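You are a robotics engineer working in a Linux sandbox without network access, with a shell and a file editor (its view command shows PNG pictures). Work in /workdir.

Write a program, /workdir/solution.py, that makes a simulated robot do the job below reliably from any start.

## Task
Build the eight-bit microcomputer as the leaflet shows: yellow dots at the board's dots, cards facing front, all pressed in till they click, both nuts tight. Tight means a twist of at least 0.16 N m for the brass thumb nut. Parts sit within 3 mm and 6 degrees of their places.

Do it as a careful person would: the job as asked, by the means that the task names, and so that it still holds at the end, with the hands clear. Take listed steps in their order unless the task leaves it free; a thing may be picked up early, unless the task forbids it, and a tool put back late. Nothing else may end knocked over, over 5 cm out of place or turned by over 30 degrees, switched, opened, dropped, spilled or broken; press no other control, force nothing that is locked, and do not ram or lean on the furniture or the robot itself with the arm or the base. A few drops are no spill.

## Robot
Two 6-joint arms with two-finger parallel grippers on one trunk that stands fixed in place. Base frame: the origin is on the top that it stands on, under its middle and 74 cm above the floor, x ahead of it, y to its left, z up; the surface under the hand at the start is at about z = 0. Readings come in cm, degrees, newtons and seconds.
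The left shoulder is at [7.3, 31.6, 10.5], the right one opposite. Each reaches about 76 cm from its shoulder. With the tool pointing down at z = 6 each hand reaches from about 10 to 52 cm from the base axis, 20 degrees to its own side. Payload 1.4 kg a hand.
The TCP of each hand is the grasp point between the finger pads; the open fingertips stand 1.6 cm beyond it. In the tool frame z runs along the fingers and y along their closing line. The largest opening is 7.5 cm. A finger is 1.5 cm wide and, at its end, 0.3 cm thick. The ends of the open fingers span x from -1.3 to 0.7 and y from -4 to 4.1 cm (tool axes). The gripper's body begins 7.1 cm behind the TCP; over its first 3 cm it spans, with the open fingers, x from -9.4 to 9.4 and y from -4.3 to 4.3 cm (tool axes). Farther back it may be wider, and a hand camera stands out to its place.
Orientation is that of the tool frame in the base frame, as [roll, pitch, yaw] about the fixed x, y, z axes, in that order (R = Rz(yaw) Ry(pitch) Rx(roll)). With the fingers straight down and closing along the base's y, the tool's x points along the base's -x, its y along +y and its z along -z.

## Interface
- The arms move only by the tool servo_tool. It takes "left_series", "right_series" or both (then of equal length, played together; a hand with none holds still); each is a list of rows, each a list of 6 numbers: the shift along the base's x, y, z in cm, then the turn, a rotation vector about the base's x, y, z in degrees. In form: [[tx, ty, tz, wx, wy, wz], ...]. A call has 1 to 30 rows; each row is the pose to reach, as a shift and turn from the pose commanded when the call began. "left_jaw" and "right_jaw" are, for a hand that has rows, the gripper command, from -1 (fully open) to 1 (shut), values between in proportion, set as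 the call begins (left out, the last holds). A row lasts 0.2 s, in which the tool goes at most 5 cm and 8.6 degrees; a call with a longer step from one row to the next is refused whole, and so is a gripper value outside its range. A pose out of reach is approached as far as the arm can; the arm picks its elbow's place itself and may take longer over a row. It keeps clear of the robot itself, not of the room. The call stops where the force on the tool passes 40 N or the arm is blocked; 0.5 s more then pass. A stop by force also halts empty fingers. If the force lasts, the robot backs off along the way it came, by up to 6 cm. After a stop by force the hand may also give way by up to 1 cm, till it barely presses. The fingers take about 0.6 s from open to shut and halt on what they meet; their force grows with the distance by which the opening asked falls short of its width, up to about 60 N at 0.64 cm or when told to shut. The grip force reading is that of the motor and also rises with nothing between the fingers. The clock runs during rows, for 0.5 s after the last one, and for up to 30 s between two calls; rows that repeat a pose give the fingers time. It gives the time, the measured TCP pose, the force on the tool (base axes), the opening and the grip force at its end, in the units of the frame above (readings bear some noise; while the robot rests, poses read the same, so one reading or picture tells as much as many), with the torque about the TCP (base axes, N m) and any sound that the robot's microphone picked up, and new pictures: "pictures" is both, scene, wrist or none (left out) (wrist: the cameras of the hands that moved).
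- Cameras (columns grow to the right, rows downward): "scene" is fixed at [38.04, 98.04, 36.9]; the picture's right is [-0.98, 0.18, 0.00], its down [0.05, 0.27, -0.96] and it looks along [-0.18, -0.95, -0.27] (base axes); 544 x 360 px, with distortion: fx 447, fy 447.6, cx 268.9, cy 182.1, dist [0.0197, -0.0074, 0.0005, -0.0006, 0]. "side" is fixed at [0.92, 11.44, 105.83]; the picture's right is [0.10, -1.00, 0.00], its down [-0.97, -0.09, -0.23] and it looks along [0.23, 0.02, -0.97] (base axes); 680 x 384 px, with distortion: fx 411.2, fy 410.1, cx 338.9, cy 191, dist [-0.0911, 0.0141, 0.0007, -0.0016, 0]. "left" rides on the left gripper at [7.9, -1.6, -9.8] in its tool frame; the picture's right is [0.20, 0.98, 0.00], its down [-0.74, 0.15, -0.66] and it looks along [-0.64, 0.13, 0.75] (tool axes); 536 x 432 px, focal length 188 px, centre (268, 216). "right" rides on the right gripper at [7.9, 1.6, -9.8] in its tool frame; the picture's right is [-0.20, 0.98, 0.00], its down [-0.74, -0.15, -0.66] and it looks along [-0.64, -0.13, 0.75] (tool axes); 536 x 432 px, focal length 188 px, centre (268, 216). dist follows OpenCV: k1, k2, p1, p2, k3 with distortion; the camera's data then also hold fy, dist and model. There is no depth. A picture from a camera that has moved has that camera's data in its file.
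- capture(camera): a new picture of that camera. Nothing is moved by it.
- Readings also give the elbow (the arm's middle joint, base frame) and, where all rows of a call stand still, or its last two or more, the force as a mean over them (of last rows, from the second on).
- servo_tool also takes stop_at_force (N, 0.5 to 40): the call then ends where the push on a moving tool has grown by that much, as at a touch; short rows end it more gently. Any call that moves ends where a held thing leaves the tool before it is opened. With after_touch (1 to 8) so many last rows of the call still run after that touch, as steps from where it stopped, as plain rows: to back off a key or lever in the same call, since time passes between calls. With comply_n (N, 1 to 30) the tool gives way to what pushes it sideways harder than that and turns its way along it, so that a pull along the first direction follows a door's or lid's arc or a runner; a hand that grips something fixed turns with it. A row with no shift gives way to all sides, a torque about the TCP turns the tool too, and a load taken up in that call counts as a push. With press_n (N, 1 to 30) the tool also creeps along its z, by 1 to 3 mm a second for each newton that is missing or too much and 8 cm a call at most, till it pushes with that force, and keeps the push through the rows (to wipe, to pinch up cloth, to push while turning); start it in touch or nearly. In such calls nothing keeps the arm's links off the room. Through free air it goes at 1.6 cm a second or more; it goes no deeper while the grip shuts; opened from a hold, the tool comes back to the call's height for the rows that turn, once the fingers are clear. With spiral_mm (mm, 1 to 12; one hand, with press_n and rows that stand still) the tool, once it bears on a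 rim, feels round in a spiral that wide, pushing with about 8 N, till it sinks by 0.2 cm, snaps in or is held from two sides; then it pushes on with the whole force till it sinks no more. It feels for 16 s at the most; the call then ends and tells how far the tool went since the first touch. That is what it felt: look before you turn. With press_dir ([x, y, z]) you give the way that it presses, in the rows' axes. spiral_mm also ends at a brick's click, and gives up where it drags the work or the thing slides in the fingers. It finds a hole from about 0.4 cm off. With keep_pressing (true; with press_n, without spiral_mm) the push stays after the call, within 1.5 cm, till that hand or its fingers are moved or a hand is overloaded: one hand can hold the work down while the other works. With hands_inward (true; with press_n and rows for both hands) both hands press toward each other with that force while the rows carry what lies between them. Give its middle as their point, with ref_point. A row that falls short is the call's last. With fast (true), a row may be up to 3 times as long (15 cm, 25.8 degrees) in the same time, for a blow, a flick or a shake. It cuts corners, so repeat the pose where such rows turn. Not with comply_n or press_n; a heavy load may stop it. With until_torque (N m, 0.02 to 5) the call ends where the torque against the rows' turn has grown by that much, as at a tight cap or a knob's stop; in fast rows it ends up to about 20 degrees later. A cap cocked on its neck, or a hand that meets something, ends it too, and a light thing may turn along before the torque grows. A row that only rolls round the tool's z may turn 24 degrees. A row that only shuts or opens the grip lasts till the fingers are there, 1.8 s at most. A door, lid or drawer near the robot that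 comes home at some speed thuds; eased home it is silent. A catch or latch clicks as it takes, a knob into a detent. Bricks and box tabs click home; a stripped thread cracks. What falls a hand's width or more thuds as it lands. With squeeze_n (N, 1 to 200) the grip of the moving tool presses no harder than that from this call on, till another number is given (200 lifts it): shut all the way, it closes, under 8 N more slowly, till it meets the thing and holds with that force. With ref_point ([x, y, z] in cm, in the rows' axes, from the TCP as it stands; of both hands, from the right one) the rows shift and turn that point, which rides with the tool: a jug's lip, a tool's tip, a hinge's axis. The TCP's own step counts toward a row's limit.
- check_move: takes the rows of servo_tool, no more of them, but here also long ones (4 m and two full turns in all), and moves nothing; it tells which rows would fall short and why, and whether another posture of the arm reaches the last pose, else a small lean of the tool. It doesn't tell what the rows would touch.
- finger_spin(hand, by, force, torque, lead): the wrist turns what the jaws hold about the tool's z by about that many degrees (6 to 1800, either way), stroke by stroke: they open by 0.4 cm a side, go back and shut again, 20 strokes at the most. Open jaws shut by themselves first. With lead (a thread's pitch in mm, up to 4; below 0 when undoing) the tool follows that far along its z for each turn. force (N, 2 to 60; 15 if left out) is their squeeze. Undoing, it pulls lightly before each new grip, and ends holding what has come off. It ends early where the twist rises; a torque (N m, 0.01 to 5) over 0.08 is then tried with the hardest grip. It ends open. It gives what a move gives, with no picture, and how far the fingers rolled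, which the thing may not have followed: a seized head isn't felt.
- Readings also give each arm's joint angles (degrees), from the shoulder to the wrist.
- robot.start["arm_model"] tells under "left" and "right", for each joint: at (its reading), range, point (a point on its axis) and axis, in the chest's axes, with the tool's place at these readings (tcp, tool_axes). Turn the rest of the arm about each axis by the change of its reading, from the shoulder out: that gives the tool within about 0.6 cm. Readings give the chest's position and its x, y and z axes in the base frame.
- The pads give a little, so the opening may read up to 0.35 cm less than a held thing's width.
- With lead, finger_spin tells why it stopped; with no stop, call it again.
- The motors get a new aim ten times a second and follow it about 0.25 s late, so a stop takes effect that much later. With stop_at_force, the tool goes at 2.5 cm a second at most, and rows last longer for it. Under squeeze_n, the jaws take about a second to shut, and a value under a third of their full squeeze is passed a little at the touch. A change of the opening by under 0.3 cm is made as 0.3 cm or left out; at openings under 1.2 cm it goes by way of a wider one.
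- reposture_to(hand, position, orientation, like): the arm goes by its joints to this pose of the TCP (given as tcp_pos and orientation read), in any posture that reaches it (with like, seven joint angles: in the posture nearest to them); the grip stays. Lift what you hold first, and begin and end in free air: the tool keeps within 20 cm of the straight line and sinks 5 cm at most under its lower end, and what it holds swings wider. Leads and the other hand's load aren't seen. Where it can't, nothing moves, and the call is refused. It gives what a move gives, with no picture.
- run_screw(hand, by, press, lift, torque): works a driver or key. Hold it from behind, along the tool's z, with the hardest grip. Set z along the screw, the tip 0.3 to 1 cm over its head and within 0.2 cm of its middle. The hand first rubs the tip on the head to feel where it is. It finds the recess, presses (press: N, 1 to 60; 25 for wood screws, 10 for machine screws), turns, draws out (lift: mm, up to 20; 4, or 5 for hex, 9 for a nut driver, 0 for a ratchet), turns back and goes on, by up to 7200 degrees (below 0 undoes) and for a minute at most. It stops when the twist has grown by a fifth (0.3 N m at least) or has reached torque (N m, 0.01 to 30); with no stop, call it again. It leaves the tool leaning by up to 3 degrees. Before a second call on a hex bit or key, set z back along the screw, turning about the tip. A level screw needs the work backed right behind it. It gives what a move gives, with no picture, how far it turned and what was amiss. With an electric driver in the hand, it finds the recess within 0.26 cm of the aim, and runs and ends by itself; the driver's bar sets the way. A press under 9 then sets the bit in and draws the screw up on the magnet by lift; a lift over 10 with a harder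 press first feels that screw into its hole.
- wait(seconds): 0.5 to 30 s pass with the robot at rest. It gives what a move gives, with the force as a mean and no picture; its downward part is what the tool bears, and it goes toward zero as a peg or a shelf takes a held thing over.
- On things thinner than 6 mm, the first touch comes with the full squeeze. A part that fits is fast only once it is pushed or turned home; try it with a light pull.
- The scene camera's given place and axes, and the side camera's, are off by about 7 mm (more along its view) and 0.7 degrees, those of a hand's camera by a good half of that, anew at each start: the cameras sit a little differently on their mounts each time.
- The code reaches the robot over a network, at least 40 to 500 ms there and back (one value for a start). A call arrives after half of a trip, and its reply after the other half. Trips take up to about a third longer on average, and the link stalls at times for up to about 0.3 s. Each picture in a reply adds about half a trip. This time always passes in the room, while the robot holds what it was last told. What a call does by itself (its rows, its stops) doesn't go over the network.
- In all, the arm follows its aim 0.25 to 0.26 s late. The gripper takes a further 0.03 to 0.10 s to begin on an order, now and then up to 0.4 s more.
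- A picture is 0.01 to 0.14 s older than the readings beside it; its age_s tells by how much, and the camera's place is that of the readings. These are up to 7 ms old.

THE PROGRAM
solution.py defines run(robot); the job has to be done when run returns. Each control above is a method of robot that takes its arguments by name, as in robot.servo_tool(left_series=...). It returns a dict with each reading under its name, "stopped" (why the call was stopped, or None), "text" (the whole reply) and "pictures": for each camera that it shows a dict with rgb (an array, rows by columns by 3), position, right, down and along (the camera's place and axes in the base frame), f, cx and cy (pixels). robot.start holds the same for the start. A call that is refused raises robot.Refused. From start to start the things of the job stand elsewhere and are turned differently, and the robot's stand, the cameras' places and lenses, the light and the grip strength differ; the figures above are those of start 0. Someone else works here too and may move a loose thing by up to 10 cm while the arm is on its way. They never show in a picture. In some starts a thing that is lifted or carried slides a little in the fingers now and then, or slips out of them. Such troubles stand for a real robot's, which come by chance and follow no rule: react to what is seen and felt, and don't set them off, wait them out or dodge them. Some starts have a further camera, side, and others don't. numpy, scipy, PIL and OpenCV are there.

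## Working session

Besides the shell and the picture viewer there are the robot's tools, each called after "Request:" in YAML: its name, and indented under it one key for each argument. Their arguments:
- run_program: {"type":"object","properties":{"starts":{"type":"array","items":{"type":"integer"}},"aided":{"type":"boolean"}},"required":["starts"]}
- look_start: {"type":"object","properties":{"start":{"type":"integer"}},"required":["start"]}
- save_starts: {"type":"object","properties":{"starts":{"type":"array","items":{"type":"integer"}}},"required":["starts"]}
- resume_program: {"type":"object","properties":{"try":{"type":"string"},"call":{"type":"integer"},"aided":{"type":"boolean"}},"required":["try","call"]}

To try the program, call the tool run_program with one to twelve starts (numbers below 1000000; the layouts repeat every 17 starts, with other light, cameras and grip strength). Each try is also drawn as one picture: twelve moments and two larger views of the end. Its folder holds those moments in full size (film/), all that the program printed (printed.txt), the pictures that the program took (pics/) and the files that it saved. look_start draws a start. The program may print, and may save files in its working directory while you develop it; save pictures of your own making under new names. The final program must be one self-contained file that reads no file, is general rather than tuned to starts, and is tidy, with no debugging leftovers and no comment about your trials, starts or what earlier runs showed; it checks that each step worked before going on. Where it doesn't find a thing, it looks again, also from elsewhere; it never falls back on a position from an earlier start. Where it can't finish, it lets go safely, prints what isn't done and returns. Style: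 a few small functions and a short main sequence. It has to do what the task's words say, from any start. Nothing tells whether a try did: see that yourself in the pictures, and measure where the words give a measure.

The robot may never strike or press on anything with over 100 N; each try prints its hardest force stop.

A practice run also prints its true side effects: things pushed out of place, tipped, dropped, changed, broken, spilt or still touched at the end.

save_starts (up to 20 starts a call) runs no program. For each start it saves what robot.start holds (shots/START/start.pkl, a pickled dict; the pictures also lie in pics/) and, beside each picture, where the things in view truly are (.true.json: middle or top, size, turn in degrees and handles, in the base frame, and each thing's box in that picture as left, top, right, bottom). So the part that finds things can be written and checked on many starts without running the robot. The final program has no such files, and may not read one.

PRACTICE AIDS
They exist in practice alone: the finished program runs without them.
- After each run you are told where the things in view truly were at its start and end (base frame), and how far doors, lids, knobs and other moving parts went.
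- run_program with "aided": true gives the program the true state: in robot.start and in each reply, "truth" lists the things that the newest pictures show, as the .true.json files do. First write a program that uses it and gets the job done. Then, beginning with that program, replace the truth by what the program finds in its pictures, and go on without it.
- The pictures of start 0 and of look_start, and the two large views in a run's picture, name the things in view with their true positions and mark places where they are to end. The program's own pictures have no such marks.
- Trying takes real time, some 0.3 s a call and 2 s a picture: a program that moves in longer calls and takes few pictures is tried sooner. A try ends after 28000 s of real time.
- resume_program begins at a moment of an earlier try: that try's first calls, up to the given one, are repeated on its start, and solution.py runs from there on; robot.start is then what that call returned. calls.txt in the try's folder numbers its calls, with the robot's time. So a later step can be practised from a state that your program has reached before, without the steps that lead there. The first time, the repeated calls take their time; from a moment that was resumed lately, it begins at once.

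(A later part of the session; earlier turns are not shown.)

```bash
cd /workdir; for a in "148 735 880" "149 810 850"; do set -- $a; echo "== $a"; awk -v a=$2 -v b=$3 '{n=substr($1,2)+0} n>=a&&n<=b' runs/034_start$1/log.txt | grep -v "see board\|settle\|held w" | cut -c1-170; done
```

```text
== 148 735 880
[741]    push 10 [ 2.  -2.4  8. ] [-0.06 -0.02 -0.22]
[742]   landed [0.  0.  0.8] miss [-0.11 -0.03 -0.2 ] true [ 0.09 -0.03  0.6   0.    0.  ]
[743]    push 10 [ 1.4 -1.7  9.1] [-0.04 -0.02 -0.07]
[744]    push 13 [ 1.1 -2.8 12.7] [-0.02 -0.   -0.04]
[745]    push 16 [ 0.4 -1.  14.7] [-0.    0.04 -0.08]
[746]    push 19 [ 1.  -0.4 18.3] [-0.03 -0.02 -0.03]
[747]   !! None ['heard: snap']
[747]    push 22 [-1.   1.3 17.6] [ 0.01  0.02 -0.5 ]
[749]    opening +1.2
[751] FIT bar real 1340 cpu 133
[754]    hindrance right [82.17 55.25 46.64 68.73 88.01 -8.02] inf right hand would fall short: row 7, 8, 9, 10, 11, 13, 14 (row 7: the arm would meet the robot's body; s
[755]    hindrance right [81.83 47.82 60.28 57.55 87.08 -8.17] inf right hand would fall short: row 7, 8, 9, 10, 11, 13, 14 (row 7: the arm would meet the robot's body; s
[756]    hindrance left [-67.6   -4.01 139.99  58.19  82.78  22.91] inf left hand would fall short: row 7, 8, 9, 10, 11, 13, 14 (row 7: the arm would meet the robot's bod
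[757]    hindrance right [81.88 45.36 66.29 44.01 85.41 -7.52] inf right hand would fall short: row 6, 7, 8, 9, 10, 11, 12, 13, 14, 15 (row 6: the arm would meet the robo
[758]    hindrance left [-66.05  -9.49 142.93  55.87  84.34  24.82] inf left hand would fall short: row 7, 8, 9, 10, 11, 13, 14, 15 (row 7: the arm would meet the robot's
[759]    hindrance right [81.47 41.93 71.13 47.63 86.1  -8.24] inf right hand would fall short: row 7, 8, 9, 10, 11, 13, 14 (row 7: the arm would meet the robot's body; s
[760]    hindrance left [-68.9    1.39 137.05  60.68  81.42  21.15] inf left hand would fall short: row 7, 9, 10 (row 7: the arm would meet the robot's body; short by 0.5
[761]    hindrance right [81.53 40.34 76.42 33.92 84.45 -7.41] inf right hand would fall short: row 6, 7, 8, 9, 10, 11, 13, 14, 15 (row 6: the arm would meet the robot's 
[762]    hindrance left [-70.     6.71 134.1   63.3   80.23  19.49] 9 left hand would fall short: row 10 (row 10: the arm would meet the robot's body; short by 1.2 cm and
[763]    hindrance right [81.09 36.97 80.5  38.26 85.08 -8.24] inf right hand would fall short: row 7, 8, 9, 10, 11, 13, 14 (row 7: the arm would meet the robot's body; s
[764]  plan bar left tilt 25 [-70.     6.71 134.1   63.3   80.23  19.49] None 8.7s
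[767]    opening +2.8
[769]     see bar  w 0.18 q 0.30 [ 2.51 -2.4  -0.96  1.35]
[769] SETBACK no arm can bring the bar to its place
[769]  recover
[774]  locate
[774]   by_seat False [-24.5  -15.57  -9.3    0.89  -0.82  80.94]
[776]   confirm bar ['0.51/0.84', '0.51/0.84', '0.51/0.84', '0.44/0.53', '0.51/0.84'] [16.34 19.97  1.01  0.43 -1.72  2.68]
[776] FIT bar real 1366 cpu 137
[779]    hindrance right [ 79.26  50.29  55.86  59.75  85.92 -12.61] inf right hand would fall short: row 7, 8, 9, 10, 11 (row 7: the arm would meet the robot's body; sho
[780]    hindrance left [-38.39 -37.14 156.19  50.74  99.57  49.8 ] inf left hand would fall short: row 6, 7, 9, 10, 11, 13, 14 (row 6: the arm would meet the robot's bod
[781]    hindrance right [ 78.68  46.74  62.02  62.08  87.08 -13.45] 9 right hand would fall short: row 10 (row 10: the arm would meet the robot's body; short by 0.7 cm a
[782]    hindrance right [ 78.75  44.11  67.35  49.57  84.52 -12.71] 18 right hand would fall short: row 9, 10 (row 9: the arm would meet the robot's body; short by 0.7 c
[783]    hindrance left [-32.51 -41.04 157.95  50.98 104.55  54.97] inf left hand would fall short: row 6, 7, 8, 9, 10, 11, 12, 13, 14, 15 (row 6: the arm would meet the 
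[785]  plan bar right tilt 15 [ 78.13  40.98  72.11  52.9   85.64 -13.7 ] None 7.1s
[788]    opening +2.8
[790]     see bar  w 0.27 q 0.48 [ 0.59  1.16  0.33 -0.38]
[791]  grip
[793]     see bar  w 0.21 q 0.40 [ 0.12  0.5  -0.15 -0.51]
[795]   height 0.19
[798]     see bar  w 0.24 q 0.57 [-0.26 -0.39  0.01  0.34]
[800]     see bar  w 0.24 q 0.55 [ 0.01  0.03 -0.   -0.08]
[802]    grip 1.7 56.3
[803]  insert
[806]  gauge
[816]    push 2 [1.3 1.  1.9] [-0.01 -0.01 -0.04]
[817]   landed [0.6 0.  1.8] miss [-0.09  0.07 -0.1 ] true [   0.47   -0.11    1.8  -179.      1.  ]
[817]   height 0.10
[836]    push 2 [1.8 1.9 1.6] [-0.09 -0.05 -0.27]
[837]   landed [0.  0.  1.8] miss [ 0.04 -0.05 -0.78] true [   0.08   -0.03    1.1  -179.      0.  ]
[839]    push 2 [1.8 1.2 5.2] [-0.01  0.   -0.04]
[840]    opening +1.2
[842] FIT back nut real 1449 cpu 146
[844]  plan back nut right tilt 20 [ 18.79  24.23 104.97  58.79 108.93 -67.86] None 1.9s
[846]    opening +1.6
[848]     see tray  w 0.39 q 0.45 3 [-0.22 -0.68 -1.79 -0.56  0.46 -1.82]
[848]     see back nut  w 0.17 q 0.21 [-0.57  0.61 -0.01  0.  ]
[849]  grip
[851]     see tray  w 0.35 q 0.37  [ 0.23 -0.01  0.23  0.21  0.08 -0.13]
[851]     see back nut  w 0.18 q 0.22 [-0.05  0.02  0.    0.  ]
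[854] SETBACK the fingers don't meet the ground beside the back nut
[854]  recover
[859]  locate
[859]   by_seat False [ 31.19 -12.46  -9.89  -2.54  -0.28 165.27]
[862]     see tray  w 0.28 q 0.38 3 [-0.96 -1.14 -1.55 -1.66 -0.14 -0.66]
[862]   found back nut tray [ 2.52 -9.26  0.38 -0.  ]
[862] FIT back nut real 1475 cpu 149
[862] SETBACK no arm can bring the back nut to its place
[862]  recover
[866]  locate
[866]   by_seat False [ 33.02 -11.42 -11.13  -2.65  -2.7  164.62]
[868]     see tray  w 0.23 q 0.37 3 [ 0.05  0.24 -0.22 -0.64  0.63 -0.04]
[870]     see tray  w 0.33 q 0.53 3 [-0.72  1.75  3.47  2.66 -1.28  0.59]
[870]   found back nut tray [ 3.54 -9.58  0.4   0.  ]
[870] FIT back nut real 1486 cpu 152
[872]  plan back nut right tilt 20 [  16.2     9.68  123.74   43.39  109.45 -100.32] None 2.1s
[875]    opening +2.1
[877]     see tray  w 0.32 q 0.44 3 [-0.02 -0.48 -0.04 -0.68 -0.24  0.48]
[877]     see back nut  w 0.42 q 0.49 [0.06 0.   0.   0.  ]
[878]  grip
[880]     see tray  w 0.31 q 0.43  [-0.15  0.06 -0.03  0.03  0.02 -0.39]
[880]     see back nut  w 0.43 q 0.46 [ 0.02 -0.03 -0.   -0.  ]
== 149 810 850
[810]    push 10 [0.  1.6 6.7] [-0.03 -0.02 -0.05]
[811]    push 13 [-1.3 -0.1 11.4] [ 0.   -0.02 -0.14]
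[812]    push 16 [ 0.3 -1.6 14. ] [-0.04  0.01 -0.16]
[813]   !! None ['heard: snap']
[813]    push 19 [ 1.4 -1.9 17.3] [-0.03 -0.06 -0.39]
[815]    opening +1.3
[817] FIT bar real 1672 cpu 141
[819]  plan bar left tilt 15 [-66.24 -16.96 144.52  53.02 107.02 101.34] None 2.2s
[821]    opening +2.8
[823]     see bar NOT w 0.00 q 0.00 [ 0. -0.  0. -0.]
[823] SETBACK the bar is not where it should be
[823]  recover
[828]  locate
[828]   by_seat False [ -14.43  -24.2    -8.47    0.4     1.72 -166.97]
[831]   confirm bar ['0.17/0.18', '0.44/0.74', '0.12/0.13', '0.29/0.52', '0.06/0.10'] [ 13.78   9.32   0.78  -2.75  -1.05 108.22]
[831] FIT bar real 1690 cpu 144
[833]  plan bar left tilt 10 [-59.66  -7.69 137.13  51.03 101.94 104.88] None 2.6s
[835]    opening +2.8
[837]     see bar  w 0.22 q 0.56 [-0.53 -0.58  0.94 -0.89]
[838]  grip
[840]     see bar  w 0.18 q 0.53 [ 0.02 -0.02 -0.07 -0.13]
[843]   height -0.15
[845]     see bar  w 0.20 q 0.48 [-0.09 -0.23  0.02  0.04]
[847]     see bar  w 0.20 q 0.53 [ 0.03  0.02 -0.   -0.03]
[849]    grip 1.72 60.1
[850]  insert
```

```bash
cd /workdir; ls; wc -l src/*.py; cat build.sh; cat edit.py
```

```text
__pycache__
an1.py
an2.py
ba0.py
ba1.py
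ba2.py
ba3.py
ba_in.pkl
ba_out.pkl
ba_out2.pkl
build.sh
cardp.py
clk.py
data.py
dev.py
dev_ctx4.py
e30.py
e31.py
e32.py
e33.py
e34.py
e35.py
e36.py
e37.py
edit.py
ev.py
fing.py
hv.py
hv2.py
hv3.py
kin.py
kreg.py
lan.py
layouts.pkl
lib.py
log.txt
mont.py
nutz.py
ortho.py
pics
plantest.py
prog.py
prog_028.py
prog_029.py
prog_030.py
prog_032.py
prog_033.py
prog_034.py
prog_broken.py
prog_ctx3.py
prog_ctx7.py
rack.py
rack_ba.pkl
reach.py
runs
shots
show.py
smoke.py
solution.py
src
src_029b
start0
stub.py
sv.py
sweep.pkl
t1.py
t10.py
t11.py
t12.py
t13.py
t14.py
t15.py
t16.py
t17.py
t18.py
t19.py
t2.py
t20.py
t21.py
t22.py
t23.py
t3.py
t4.py
t5.py
t6.py
t7.py
t8.py
t9.py
tr.py
tray.py
tray_ba.pkl
trk.py
v
vw.py
xp.py
resume: call number = prefix calls + own calls (see calls.txt; _n is one more than own calls). Board moved 6.5cm was NOT flagged as side effect. After force stop cmd = measured pose.
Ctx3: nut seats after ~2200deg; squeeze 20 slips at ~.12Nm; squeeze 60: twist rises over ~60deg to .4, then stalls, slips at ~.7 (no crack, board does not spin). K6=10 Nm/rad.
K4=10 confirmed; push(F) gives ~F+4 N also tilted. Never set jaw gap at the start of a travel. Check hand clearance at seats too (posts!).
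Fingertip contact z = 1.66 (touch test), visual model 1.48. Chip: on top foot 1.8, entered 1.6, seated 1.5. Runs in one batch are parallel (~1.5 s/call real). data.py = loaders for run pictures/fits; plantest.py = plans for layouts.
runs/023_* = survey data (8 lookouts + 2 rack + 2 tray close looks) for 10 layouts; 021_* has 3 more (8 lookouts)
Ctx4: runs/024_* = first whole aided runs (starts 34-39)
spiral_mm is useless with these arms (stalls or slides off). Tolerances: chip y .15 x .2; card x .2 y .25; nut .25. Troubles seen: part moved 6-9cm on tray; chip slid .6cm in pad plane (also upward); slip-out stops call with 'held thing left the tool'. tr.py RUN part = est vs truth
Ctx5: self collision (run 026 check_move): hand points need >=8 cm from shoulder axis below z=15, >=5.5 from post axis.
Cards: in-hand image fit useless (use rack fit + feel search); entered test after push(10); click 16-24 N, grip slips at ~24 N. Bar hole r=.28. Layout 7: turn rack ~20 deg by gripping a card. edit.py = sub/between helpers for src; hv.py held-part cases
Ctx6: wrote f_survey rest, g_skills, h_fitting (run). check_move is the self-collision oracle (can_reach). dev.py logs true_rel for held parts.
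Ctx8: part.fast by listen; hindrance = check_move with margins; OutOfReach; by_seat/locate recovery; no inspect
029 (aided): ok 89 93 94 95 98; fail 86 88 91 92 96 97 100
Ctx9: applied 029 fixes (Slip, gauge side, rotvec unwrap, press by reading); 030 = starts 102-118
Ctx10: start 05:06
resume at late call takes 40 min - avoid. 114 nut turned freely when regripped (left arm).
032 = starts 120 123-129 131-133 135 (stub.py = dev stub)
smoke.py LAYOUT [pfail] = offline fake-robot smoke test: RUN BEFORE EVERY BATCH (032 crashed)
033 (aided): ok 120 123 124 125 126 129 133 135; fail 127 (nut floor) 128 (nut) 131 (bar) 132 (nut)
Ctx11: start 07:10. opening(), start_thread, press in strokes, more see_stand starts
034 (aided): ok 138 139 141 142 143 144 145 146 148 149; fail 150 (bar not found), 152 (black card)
  107 src/a_geo.py
  175 src/b_vision.py
  143 src/c_kit.py
  249 src/d_arm.py
  183 src/e_bench.py
  226 src/f_survey.py
  225 src/g_skills.py
  295 src/h_fitting.py
 1603 total
#!/bin/sh
cd /workdir; cat src/*.py > prog.py
def sub(f,a,b,n=1):
    f='/workdir/src/'+f;s=open(f).read();assert a in s,(f,a);open(f,'w').write(s.replace(a,b,n))
def between(f,a,b,new):
    f='/workdir/src/'+f;s=open(f).read();i=s.index(a);j=s.index(b,i) if b else len(s);open(f,'w').write(s[:i]+new+s[j:])
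```

```bash
cd /workdir; cat src/a_geo.py src/b_vision.py src/c_kit.py
```

```text
"""Builds the eight-bit microcomputer: seven chips, five cards, the hold-down bar and two nuts.

The arms' readings are too coarse for the fits, so each hand's camera matches solid models of the
kit to its pictures and steers the held part against the board in the same picture.
Lengths are in cm, angles in degrees, forces in N; poses are 4 x 4 matrices.
"""
import re
from collections import Counter, namedtuple
from contextlib import suppress
from copy import copy
from itertools import product

import cv2
import numpy as np
from numpy.linalg import inv, norm
from scipy.optimize import linear_sum_assignment
from scipy.spatial.transform import Rotation


class Setback(Exception):
    """A step did not work out."""


class OutOfReach(Setback):
    """An arm fell short of its rows, so its commanded pose is no longer known."""


class Slip(Setback):
    """What the fingers held has left them."""


# ---------------------------------------------------------------- poses and solids

def pose(shift=(0, 0, 0), turn=(0, 0, 0)):
    T = np.eye(4)
    T[:3, :3] = cv2.Rodrigues(np.radians(np.array(turn, float)))[0]
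    T[:3, 3] = shift
    return T


def flat(x, y, yaw=0, z=0):
    """A pose, or an array of poses, turned about the vertical."""
    x, y, c, s, z, one = np.broadcast_arrays(x, y, np.cos(np.radians(yaw)), np.sin(np.radians(yaw)), z, 1.0)
    nil = 0 * one
    return np.stack([c, -s, nil, x, s, c, nil, y, nil, nil, one, z, nil, nil, nil, one], -1).reshape(*x.shape, 4, 4)


def up(height):
    return pose([0, 0, height])


def split(T):
    """Shift and rotation vector of a pose."""
    return np.r_[T[:3, 3], Rotation.from_matrix(T[:3, :3]).as_rotvec(degrees=True)]


def yaw_of(T):
    return np.degrees(np.arctan2(T[1, 0], T[0, 0]))


def apply(T, points):
    return np.asarray(points, float) @ T[:3, :3].T + T[:3, 3]


def unit(v):
    return v / (norm(v, axis=-1, keepdims=True) + 1e-9)


def grid(*axes):
    return np.stack(np.meshgrid(*axes, indexing="ij"), -1).reshape(-1, len(axes)).astype(float)


def steps(reach, step):
    return step * np.arange(-round(reach / step), round(reach / step) + 1)


def around(T, reach, step, turns=(0,)):
    """Poses beside T, within reach of it either way and turned about the vertical."""
    x, y, yaw = grid(steps(reach, step), steps(reach, step), turns).T
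    return flat(T[0, 3] + x, T[1, 3] + y, yaw) @ flat(-T[0, 3], -T[1, 3]) @ T


def outside(points, lows, highs):
    """How far points lie outside the boxes that have these corners."""
    return np.maximum(lows - points[:, None], points[:, None] - highs).max(2).min(1)


def prism(ring, low, high, colour):
    """A convex solid: its lower ring of corners, its upper one and its colour."""
    return np.c_[ring, np.full(len(ring), low)], np.c_[ring, np.full(len(ring), high)], colour


def box(x, y, length, width, low, high, colour=(0, 0, 0)):
    ring = np.array([[-1, -1], [1, -1], [1, 1], [-1, 1]]) * [length / 2, width / 2]
    return prism(ring + [x, y], low, high, colour)


def disc(x, y, radius, low, high, colour, sides=10, twist=0):
    angle = np.radians(np.arange(sides) * 360 / sides + twist)
    ring = np.c_[np.cos(angle), np.sin(angle)] * radius * (1 + 3.3 / sides ** 2)
    return prism(ring + [x, y], low, high, colour)


def moved(solids, T):
    return [(apply(T, low), apply(T, high), colour) for low, high, colour in solids]


# ---------------------------------------------------------------- matching models to pictures

FOCAL, CENTRE, FREE_ROWS = 187.5, np.array([268.0, 216.0]), 262
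TABLE, SHADE = (115, 135, 155), 0.7
SILVER = (155, 145, 137)  # mirrors the room, so it may look lighter or darker than what is beside it
NARROW = (3, 2, 2, 1.5, 1, 1)
WIDE = (8, 6, 4, 4, 3) + NARROW
WIDEST = (14, 12, 10) + WIDE


def pixels(points):
    return points[..., :2] / np.maximum(points[..., 2:], 0.5) * FOCAL + CENTRE


def sample(image, uv):
    return cv2.remap(image, uv.astype(np.float32), None, cv2.INTER_LINEAR, borderMode=cv2.BORDER_REPLICATE)


class Model:
    """Convex solids with points along their edges, among other solids that hide them or lie behind."""

    def __init__(self, solids, step, others=()):
        planes, self.first, rows, self.own = [], [], [], len(solids)
        solids = [*solids, *others]
        for k, (low, high, _) in enumerate(solids):
            low2, high2 = np.roll(low, -1, 0), np.roll(high, -1, 0)
            top = unit(np.cross(low[1] - low[0], low[2] - low[1]))
            side = unit(np.cross(low2 - low, high - low))
            self.first.append(len(planes))
            planes += [np.r_[n, n @ p] for n, p in zip([top, -top, *side], [high[0], low[0], *low])]
            for i in range(len(low) if k < self.own else 0):
                for a, b, *faces in ((high[i], high2[i], top, side[i]), (low[i], low2[i], -top, side[i]),
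                                     (low[i], high[i], side[i - 1], side[i])):
                    count = max(1, int(norm(b - a) / step)) if norm(b - a) > 0.06 else 0
                    rows += [np.r_[a + (b - a) * (j + 1) / (count + 1), unit(b - a), faces[0], faces[1], k]
                             for j in range(count)]
        rows = np.array(rows)
        self.points, self.tangents, self.face1, self.face2 = np.split(rows[:, :12], 4, 1)
        self.owner, self.planes = rows[:, 12].astype(int), np.array(planes)
        self.colours = np.array([colour for _, _, colour in solids], float)

    def cast(self, eye, rays):
        """The solid that each ray meets first, and how far along it."""
        slope = rays @ self.planes[:, :3].T
        slope[np.abs(slope) < 1e-9] = 1e-9
        t = (self.planes[:, 3] - self.planes[:, :3] @ eye) / slope
        near = np.maximum.reduceat(np.where(slope < 0, t, -1e9), self.first, 1)
        far = np.minimum.reduceat(np.where(slope > 0, t, 1e9), self.first, 1)
        near[(near > far) | (near < 0)] = np.inf
        return near.argmin(1), near.min(1)

    def edges(self, T, hidden):
        """The edge points in view, the way outward at each, and the step in colour across it."""
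        eye, seen = inv(T)[:3, 3], apply(T, self.points)
        rays, uv = self.points - eye, pixels(seen)
        front1, front2 = (self.face1 * rays).sum(1) < 0, (self.face2 * rays).sum(1) < 0
        fold = front1 & front2 & (self.face1[:, 2] > 0.9)
        i = np.flatnonzero(((front1 != front2) | fold) & (seen[:, 2] > 3) & (np.abs(uv - CENTRE) < CENTRE - 3).all(1)
                           & (sample(hidden, uv[None])[0] == 0))
        out = unit(np.cross(rays[i], self.tangents[i]))
        out *= np.sign((out * (self.face2[i] + np.where(fold[i, None], -1, 1) * self.face1[i])).sum(1))[:, None]
        pixel = out * seen[i, 2:] / FOCAL
        inner, depth = self.cast(eye, rays[i] - 0.1 * pixel)
        outer, behind = self.cast(eye, rays[i] + 0.7 * pixel)
        own = self.colours[self.owner[i]] * np.where(front1[i] & (self.face1[i, 2] > 0.9), 1, SHADE)[:, None]
        beyond = np.where(np.isfinite(behind)[:, None], self.colours[outer], TABLE)
        step = own - np.where(fold[i, None], SHADE * own, beyond)
        shiny = (self.colours[self.owner[i]] == SILVER).all(1) | (beyond == SILVER).all(1)
        keep = (inner == self.owner[i]) & np.isfinite(depth) & (behind > 0.97) & ((norm(step, axis=1) > 25) | shiny)
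        return self.points[i[keep]], out[keep], (unit(step) * ~shiny[:, None])[keep]


def nearest_edges(image, T, points, out, step, reach):
    """Where the picture shows each edge point, the edge's normal there, and how plain it is."""
    seen = apply(T, points)
    uv = pixels(seen)
    across = unit(np.cross(seen, np.cross(out @ T[:3, :3].T, seen)))
    along = unit(pixels(seen + 0.01 * np.cross(unit(seen), across)) - uv)
    normal = along[:, ::-1] * [1, -1]
    normal *= np.sign((normal * (pixels(seen + 0.01 * across) - uv)).sum(1))[:, None]
    s = np.arange(-2 * reach - 2, 2 * reach + 2.1, 0.5)
    line = uv[:, None] + s[None, :, None] * normal[:, None]
    profile = sum(sample(image, line + k * along[:, None]) for k in (-1, 0, 1)) / 3
    change = (profile[:, :-2] - profile[:, 2:]) * 140 / (40 + profile.mean((1, 2)))[:, None, None]
    slope = np.where(step.any(1)[:, None], (change * step[:, None]).sum(2), norm(change, axis=2) - 2)
    slope, s = (slope[:, :-2] + 2 * slope[:, 1:-1] + slope[:, 2:]) / 4, s[2:-2]
    peak = (slope[:, 1:-1] >= slope[:, :-2]) & (slope[:, 1:-1] > slope[:, 2:])
    score = peak * np.sqrt(np.clip(slope[:, 1:-1], 0, 60)) * np.exp(-0.5 * (s[1:-1] / reach) ** 2)
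    best = score.argmax(1) + 1
    left, middle, right = (slope[np.arange(len(best)), best + k] for k in (-1, 0, 1))
    shift = s[best] + 0.25 * np.clip((left - right) / np.minimum(left - 2 * middle + right, -1e-6), -1, 1)
    return uv + shift[:, None] * normal, normal, np.clip((middle - 4) / 16, 0, 1) * (score.max(1) > 0)


def track(image, hidden, model, start, slack, reaches, pivot=np.eye(4)):
    """The model's pose before the camera, and the share of its edges that fit, both lengthwise and crosswise.

    It may leave start by about slack: shifts and turns in the axes of pivot, a frame on the model.
    """
    T, prior = start, np.diag(1 / np.array(slack, float) ** 2)
    for k, reach in enumerate(reaches):
        if k in (0, len(reaches) // 2, len(reaches) - 1):
            points, out, step = model.edges(T, hidden)
            if len(points) < 12:
                return start, 0
        uv, normal, plain = nearest_edges(image, T, points, out, step, reach)
        for _ in range(4):
            seen = apply(T, points)
            miss = ((uv - pixels(seen)) * normal).sum(1)
            weight = plain / (1 + (miss / (0.45 * reach)) ** 2) ** 2
            pull = np.c_[normal, -(normal * seen[:, :2]).sum(1) / seen[:, 2]] * FOCAL / seen[:, 2:] @ (T @ pivot)[:3, :3]
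            J = np.c_[pull, np.radians(np.cross(apply(inv(pivot), points), pull))]
            change = np.linalg.solve(J.T @ (J * weight[:, None]) + prior,
                                     J.T @ (weight * miss) - prior @ split(inv(start @ pivot) @ T @ pivot))
            T = T @ pivot @ pose(change[:3], change[3:]) @ inv(pivot)
    telling = unit(pull)[:, :2] ** 2 + 0.001
    return T, np.sqrt(np.prod(weight @ telling / telling.sum(0)))


def tones(colours):
    """Red and blue against green, and brightness, as logarithms."""
    return np.log(np.asarray(colours, np.float32) + 12) @ np.float32([[1, 0, 1 / 3], [-1, -1, 1 / 3], [0, 1, 1 / 3]])


def yellow(image):
    """Where a picture is yellow or, as under a glare, plainly yellower than all round."""
    red, blue, bright = cv2.split(tones(cv2.GaussianBlur(image, (0, 0), 0.6)))
    beside = cv2.morphologyEx(blue, cv2.MORPH_CLOSE, np.ones((15, 15)))
    return np.uint8(((blue < -0.55) | (blue < np.minimum(beside - 0.15, -0.2)) & (bright > 4.9)) & (red > -0.2))


def swatches(solids, grain, ground=None):
    """Points on the solids' tops, grouped by colour, and on the ground around them, grouped by side.

    Gives the points, their tones, their shares in each group and the groups' weights.
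    """
    solids = [solid for solid in solids if np.ptp(solid[0][:, :2], axis=0).min() > 1.5 * grain]
    model, half = Model(solids, 99), np.abs(np.vstack([low for low, _, _ in solids])).max(0)[:2]
    middle = solids[0][1][0, 2] / 2
    xy = grid(*(grain * np.arange(-n, n + 1) for n in (half + middle + 3.2 * grain) // grain))
    solid, depth = model.cast(np.array([0, 0, 999]), np.c_[xy, np.full(len(xy), -999)])
    hit, beyond = np.isfinite(depth), np.c_[xy - half, -xy - half]
    points = np.c_[xy, np.where(hit, 999 * (1 - depth), middle)]
    colours = np.where(hit[:, None], model.colours[solid], ground or 0)
    inner = [hit & (colours == colour).all(1) for colour in np.unique(colours[hit], axis=0)]
    outer = [(beyond[:, k] > middle + grain) & ((beyond > 0).sum(1) == 1) for k in range(4 if ground else 0)]
    groups = [np.random.default_rng(0).permutation(np.flatnonzero(group))[:2 + int(group.sum() ** 0.5)] for group in inner + outer]
    weights = np.array([1 / len(inner)] * len(inner) + [0.2] * len(outer))
    order, sizes = np.concatenate(groups), np.array([len(group) for group in groups])
    return points[order], tones(colours[order]), np.repeat(np.diag(1 / sizes), sizes, 0), weights / weights.sum()


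def likeness(image, hidden, sample_set, poses):
    """How well the picture's colours agree with swatches at each of these poses before the camera, up to 1."""
    points, wanted, shares, weights = sample_set
    picture, scores = np.dstack([tones(image), 1 - np.float32(hidden)]), [[]]
    picture[[0, -1], :, 3] = picture[:, [0, -1], 3] = 0
    shiny = norm(wanted - tones(SILVER), axis=1) < 0.001
    spread = np.float32(np.c_[0.06 + 0.3 * np.abs(wanted[:, :2] - [0.07, -0.09]), 0.3 + 0.4 * shiny])
    for T in np.split(np.float32(poses), range(3000, len(poses), 3000)) if len(poses) else []:
        found = sample(picture, pixels(points.astype(np.float32) @ T[:, :3, :3].transpose(0, 2, 1) + T[:, None, :3, 3]))
        miss, seen = found[..., :3] - wanted, found[..., 3]
        miss[..., 2] -= 0.7 * ((miss[..., 2] * seen).sum(1) / (seen.sum(1) + 1e-3))[:, None]
        agreement = seen / (1 + ((miss / spread) ** 2).sum(2) / 3) ** 2 + 0.2 * (1 - seen)
        scores.append(np.exp(np.log(0.02 + agreement @ shares) @ weights))
    return np.concatenate(scores)


def promising(scores, marks, count, apart):
    """The indices of the best scores, no two of which have their marks within that distance."""
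    scores, chosen = scores.copy(), []
    while len(chosen) < count and scores.max(initial=0) > 0:
        chosen.append(scores.argmax())
        scores[norm(marks - marks[chosen[-1]], axis=1) < apart] = 0
    return chosen
# ---------------------------------------------------------------- the kit, as the leaflet shows it

GREEN, BLACK, IVORY, YELLOW = (44, 83, 51), (50, 45, 40), (165, 152, 127), (207, 180, 70)
STEEL, BRASS, GOLD, WOOD = (135, 133, 130), (125, 90, 30), (170, 130, 65), (115, 80, 52)
BEIGE, FINGER = (178, 163, 146), (55, 52, 50)
PCB_TOP, SOCKET_TOP, SLOT_TOP, SHOULDER, STUD_TOP = 1.4, 1.83, 2.6, 8.0, 9.8
SLOT_X, POST_Y, TRAY_FLOOR, RACK_FLOOR = -6.2, 8.2, 0.4, 0.8
# name, colour, the body's length, width and top; the socket's x, y, length, width and contact row
CHIPS = [("processor", (202, 187, 159), 5.2, 1.53, 0.8, 5.8, 6.2, 5.35, 2.05, 0.762),
         ("first memory chip", BLACK, 3.7, 1.38, 0.8, 3.0, 2.2, 3.83, 2.05, 0.762),
         ("second memory chip", BLACK, 3.7, 1.38, 0.8, 8.8, 2.2, 3.83, 2.05, 0.762),
         ("window chip", (122, 114, 112), 3.7, 1.52, 0.8, 3.0, -1.8, 3.83, 2.05, 0.762),
         ("timer", (111, 65, 100), 3.17, 1.53, 0.8, 8.8, -1.8, 3.32, 2.05, 0.762),
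         ("clock", SILVER, 2.0, 1.4, 0.9, 3.0, -6.0, 2.06, 1.33, 0.381),
         ("relay", (43, 66, 120), 2.0, 1.5, 1.9, 8.8, -6.0, 2.06, 1.57, 0.508)]
# name, colour, the slot's y
CARDS = [("red card", (110, 40, 36), 5.2), ("yellow card", (160, 122, 31), 2.6), ("blue card", (44, 57, 90), 0),
         ("white card", (150, 135, 120), -2.6), ("black card", (41, 37, 34), -5.2)]
# How far the mouth of its seat lies above a part's place, how far it must sink under what light push to have entered,
# its play, and a spot beside the mouth (with its height) on which it can be set to learn how it sits in the hand.
Seating = namedtuple("Seating", "depth entry nudge play rest")
SEATING = {"chip": Seating(0.36, 0.065, 8, 0.13, (0.5, 0, 0)), "card": Seating(0.8, 0.11, 10, 0.22, (1.2, 0, 0)),
           "bar": Seating(1.8, 0.25, 2, 0.22, (0.6, 0, 0)), "nut": Seating(0.8, 0.15, 2, 0.2, (0, 2.8, -0.8))}
# A tight nut's twist in N m, the least that it turns on its way down the stud, and one step of a stroke.
TIGHT, THREAD, TURN = 0.42, 1850, 6
FINGERTIP = np.array([0.07, 0, 1.66])


def hold(height, yaw, tilt, back=0):
    """The tool in a part's frame: fingertips at that height, tilted about their closing line."""
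    lift = 0.3 * abs(np.sin(np.radians(tilt)))
    return flat(0, 0, yaw, height + lift) @ pose([-back, 0, 0], [0, 180 + tilt, 0]) @ pose(-FINGERTIP)


class Thing:
    """Something with a shape, whose pose is kept relative to its host: a stand, a hand or the table."""

    def __init__(self, name, solids, colour, step=0.3):
        self.name, self.solids, self.colour, self.step = name, solids, colour, step
        self.model, self.looks = Model(solids, step), {}
        self.host = self.local = None
        corners = [np.vstack(solid[:2]) for solid in solids]
        self.lows, self.highs = np.array([c.min(0) for c in corners]), np.array([c.max(0) for c in corners])
        self.peaks = np.vstack([high for _, high, _ in solids])

    @property
    def pose(self):
        return self.local if self.host is None else self.host.pose @ self.local

    def put(self, T, host=None):
        self.host, self.local = host, T if host is None else inv(host.pose) @ T

    def likeness(self, image, hidden, poses, ground=TABLE, grain=None):
        if (ground, grain) not in self.looks:
            self.looks[ground, grain] = swatches(self.solids, grain or 2 * self.step, ground)
        return likeness(image, hidden, self.looks[ground, grain], poses)

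    def distance(self, points):
        return outside(apply(inv(self.pose), points), self.lows, self.highs)


class Part(Thing):
    """A thing to be fitted: its seat on the board, how it goes in and how it is held."""

    def __init__(self, name, kind, solids, seat, width, height, yaws, turns=(0,)):
        super().__init__(name, solids, solids[0][2], {"chip": 0.1, "card": 0.2}.get(kind, 0.16))
        self.kind, self.seat, self.width, self.height, self.yaws, self.turns = kind, seat, width, height, yaws, turns
        self.depth, self.entry, self.nudge, self.play, self.rest, self.clicks = *SEATING[kind], kind in ("chip", "card")
        self.top, self.mark = self.highs[:, 2].max(), solids[1][1].mean(0)
        self.source, self.chosen, self.failed, self.landings, self.turned = None, [], Counter(), 0, 0
        self.fast = self.done = False

    def slack(self, rise):
        """How freely a fit may shift and turn it while it lies at rest."""
        lean = {"card": 3, "bar": 1}.get(self.kind, 0.1)
        return 0.5, 0.5, rise, lean, 0.1, 0.01 if self.kind == "nut" else 4

    def pads(self):
        """While it is held: an upright frame on the part, at the fingertips, with y along their closing line."""
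        tips = inv(self.local) @ pose(FINGERTIP)
        return flat(*tips[:2, 3], np.degrees(np.arctan2(-tips[0, 1], tips[1, 1])), self.height)


class Rack(Thing):
    """The block in which the cards stand, in any order. They hide most of it, so their colours count too."""

    def __init__(self, cards):
        super().__init__("rack", [box(0, 0, 11.2, 21.2, 0, 1.6, WOOD)], WOOD)
        self.cards, self.home = cards, None
        self.slots = flat(0, steps(8.4, 4.2), 0, RACK_FLOOR) @ pose(turn=[2.3, 0, 0])

    def tabs(self, image, hidden, poses):
        """The likeness of each card that is still to be taken, in each slot, at each pose of the rack."""
        places = (poses @ self.slots[:, None]).reshape(-1, 4, 4)
        return np.reshape([card.likeness(image, hidden, places, None) for card in self.cards if card.host in (None, self)],
                          (-1, len(self.slots), len(poses)))

    def likeness(self, image, hidden, poses, *_):
        tabs = self.tabs(image, hidden, poses).max(1)
        return (super().likeness(image, hidden, poses) ** 3 * tabs.prod(0)) ** (1 / (3 + len(tabs)))


def make_board():
    solids = [box(0, 0, 25.6, 19.2, 1.14, 1.18, STEEL), box(0, 0, 24.55, 18.35, 1.18, PCB_TOP, GREEN)]
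    solids += [box(SLOT_X, y, 7.65, 1.21, PCB_TOP, SLOT_TOP, IVORY) for _, _, y in CARDS]
    for *_, x, y, length, width, row in CHIPS:
        solids += [box(x, y, length, width, PCB_TOP, SOCKET_TOP, BLACK),
                   disc(x - length / 2 - 0.51, y, 0.255, PCB_TOP, PCB_TOP + 0.01, YELLOW, 8)]
        solids += [box(x, y + s * row, length - 0.31, 0.38, SOCKET_TOP, SOCKET_TOP + 0.01, GOLD) for s in (-1, 1)]
    for y in (POST_Y, -POST_Y):
        solids += [disc(SLOT_X, y, 0.42, PCB_TOP, SHOULDER, BRASS, 6, 30),
                   disc(SLOT_X, y, 0.2, SHOULDER, STUD_TOP, STEEL, 8)]
    return Thing("board", solids, GREEN)


def make_tray():
    solids = [box(0, 0, 17.8, 25.8, 0, TRAY_FLOOR, BEIGE)]
    for s in (-1, 1):
        solids += [box(s * 8.75, 0, 0.3, 25.8, TRAY_FLOOR, 0.95, BEIGE), box(0, s * 12.75, 17.2, 0.3, TRAY_FLOOR, 0.95, BEIGE)]
    return Thing("tray", solids, BEIGE)


def make_parts():
    """The parts in the leaflet's order. A part's frame stands at the middle of its underside."""
    parts = []
    for name, colour, length, width, top, x, y, *_ in CHIPS:
        solids = [box(0, 0, length, width, 0.4, top, colour), disc(0.33 - length / 2, 0, 0.25, top, top + 0.01, YELLOW)]
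        if name in ("processor", "timer"):
            solids.append(box(-0.2, 0, 1, 0.95, top, top + 0.03, GOLD))
        parts.append(Part(name, "chip", solids, flat(x, y, 0, SOCKET_TOP - 0.36), length,
                          max(0.42, top - 0.9), (90, -90)))
    for name, colour, y in CARDS:
        solids = [box(0, 0, 9.2, 0.16, 0.8, 6.1, colour), box(0, 0, 4.2, 0.8, 5.2, 6.2, colour),
                  box(0, 0, 6.4, 0.16, 0, 0.8, GOLD)]
        parts.append(Part(name, "card", solids, flat(SLOT_X, y, 0, SLOT_TOP - 0.8), 0.8, 4.9, (0, 180)))
    solids = [box(0, 0, 1.8, 18.6, 0, 1, SILVER)] + [disc(0, y, 0.28, 1, 1.01, BLACK, 20) for y in (POST_Y, -POST_Y)]
    parts.append(Part("bar", "bar", solids, flat(SLOT_X, 0, 0, SHOULDER), 1.8, 0.3, (90, -90), (0, 180)))
    for name, y in (("back nut", POST_Y), ("front nut", -POST_Y)):
        solids = [disc(0, 0, 1.17, 0.5, 1.3, (155, 112, 36), 16), disc(0, 0, 0.22, 1.3, 1.31, BLACK, 8)]
        parts.append(Part(name, "nut", solids, flat(SLOT_X, y, 0, SHOULDER + 1), 2.34, 0.45, range(0, 360, 30), range(0, 360, 15)))
    return parts
```

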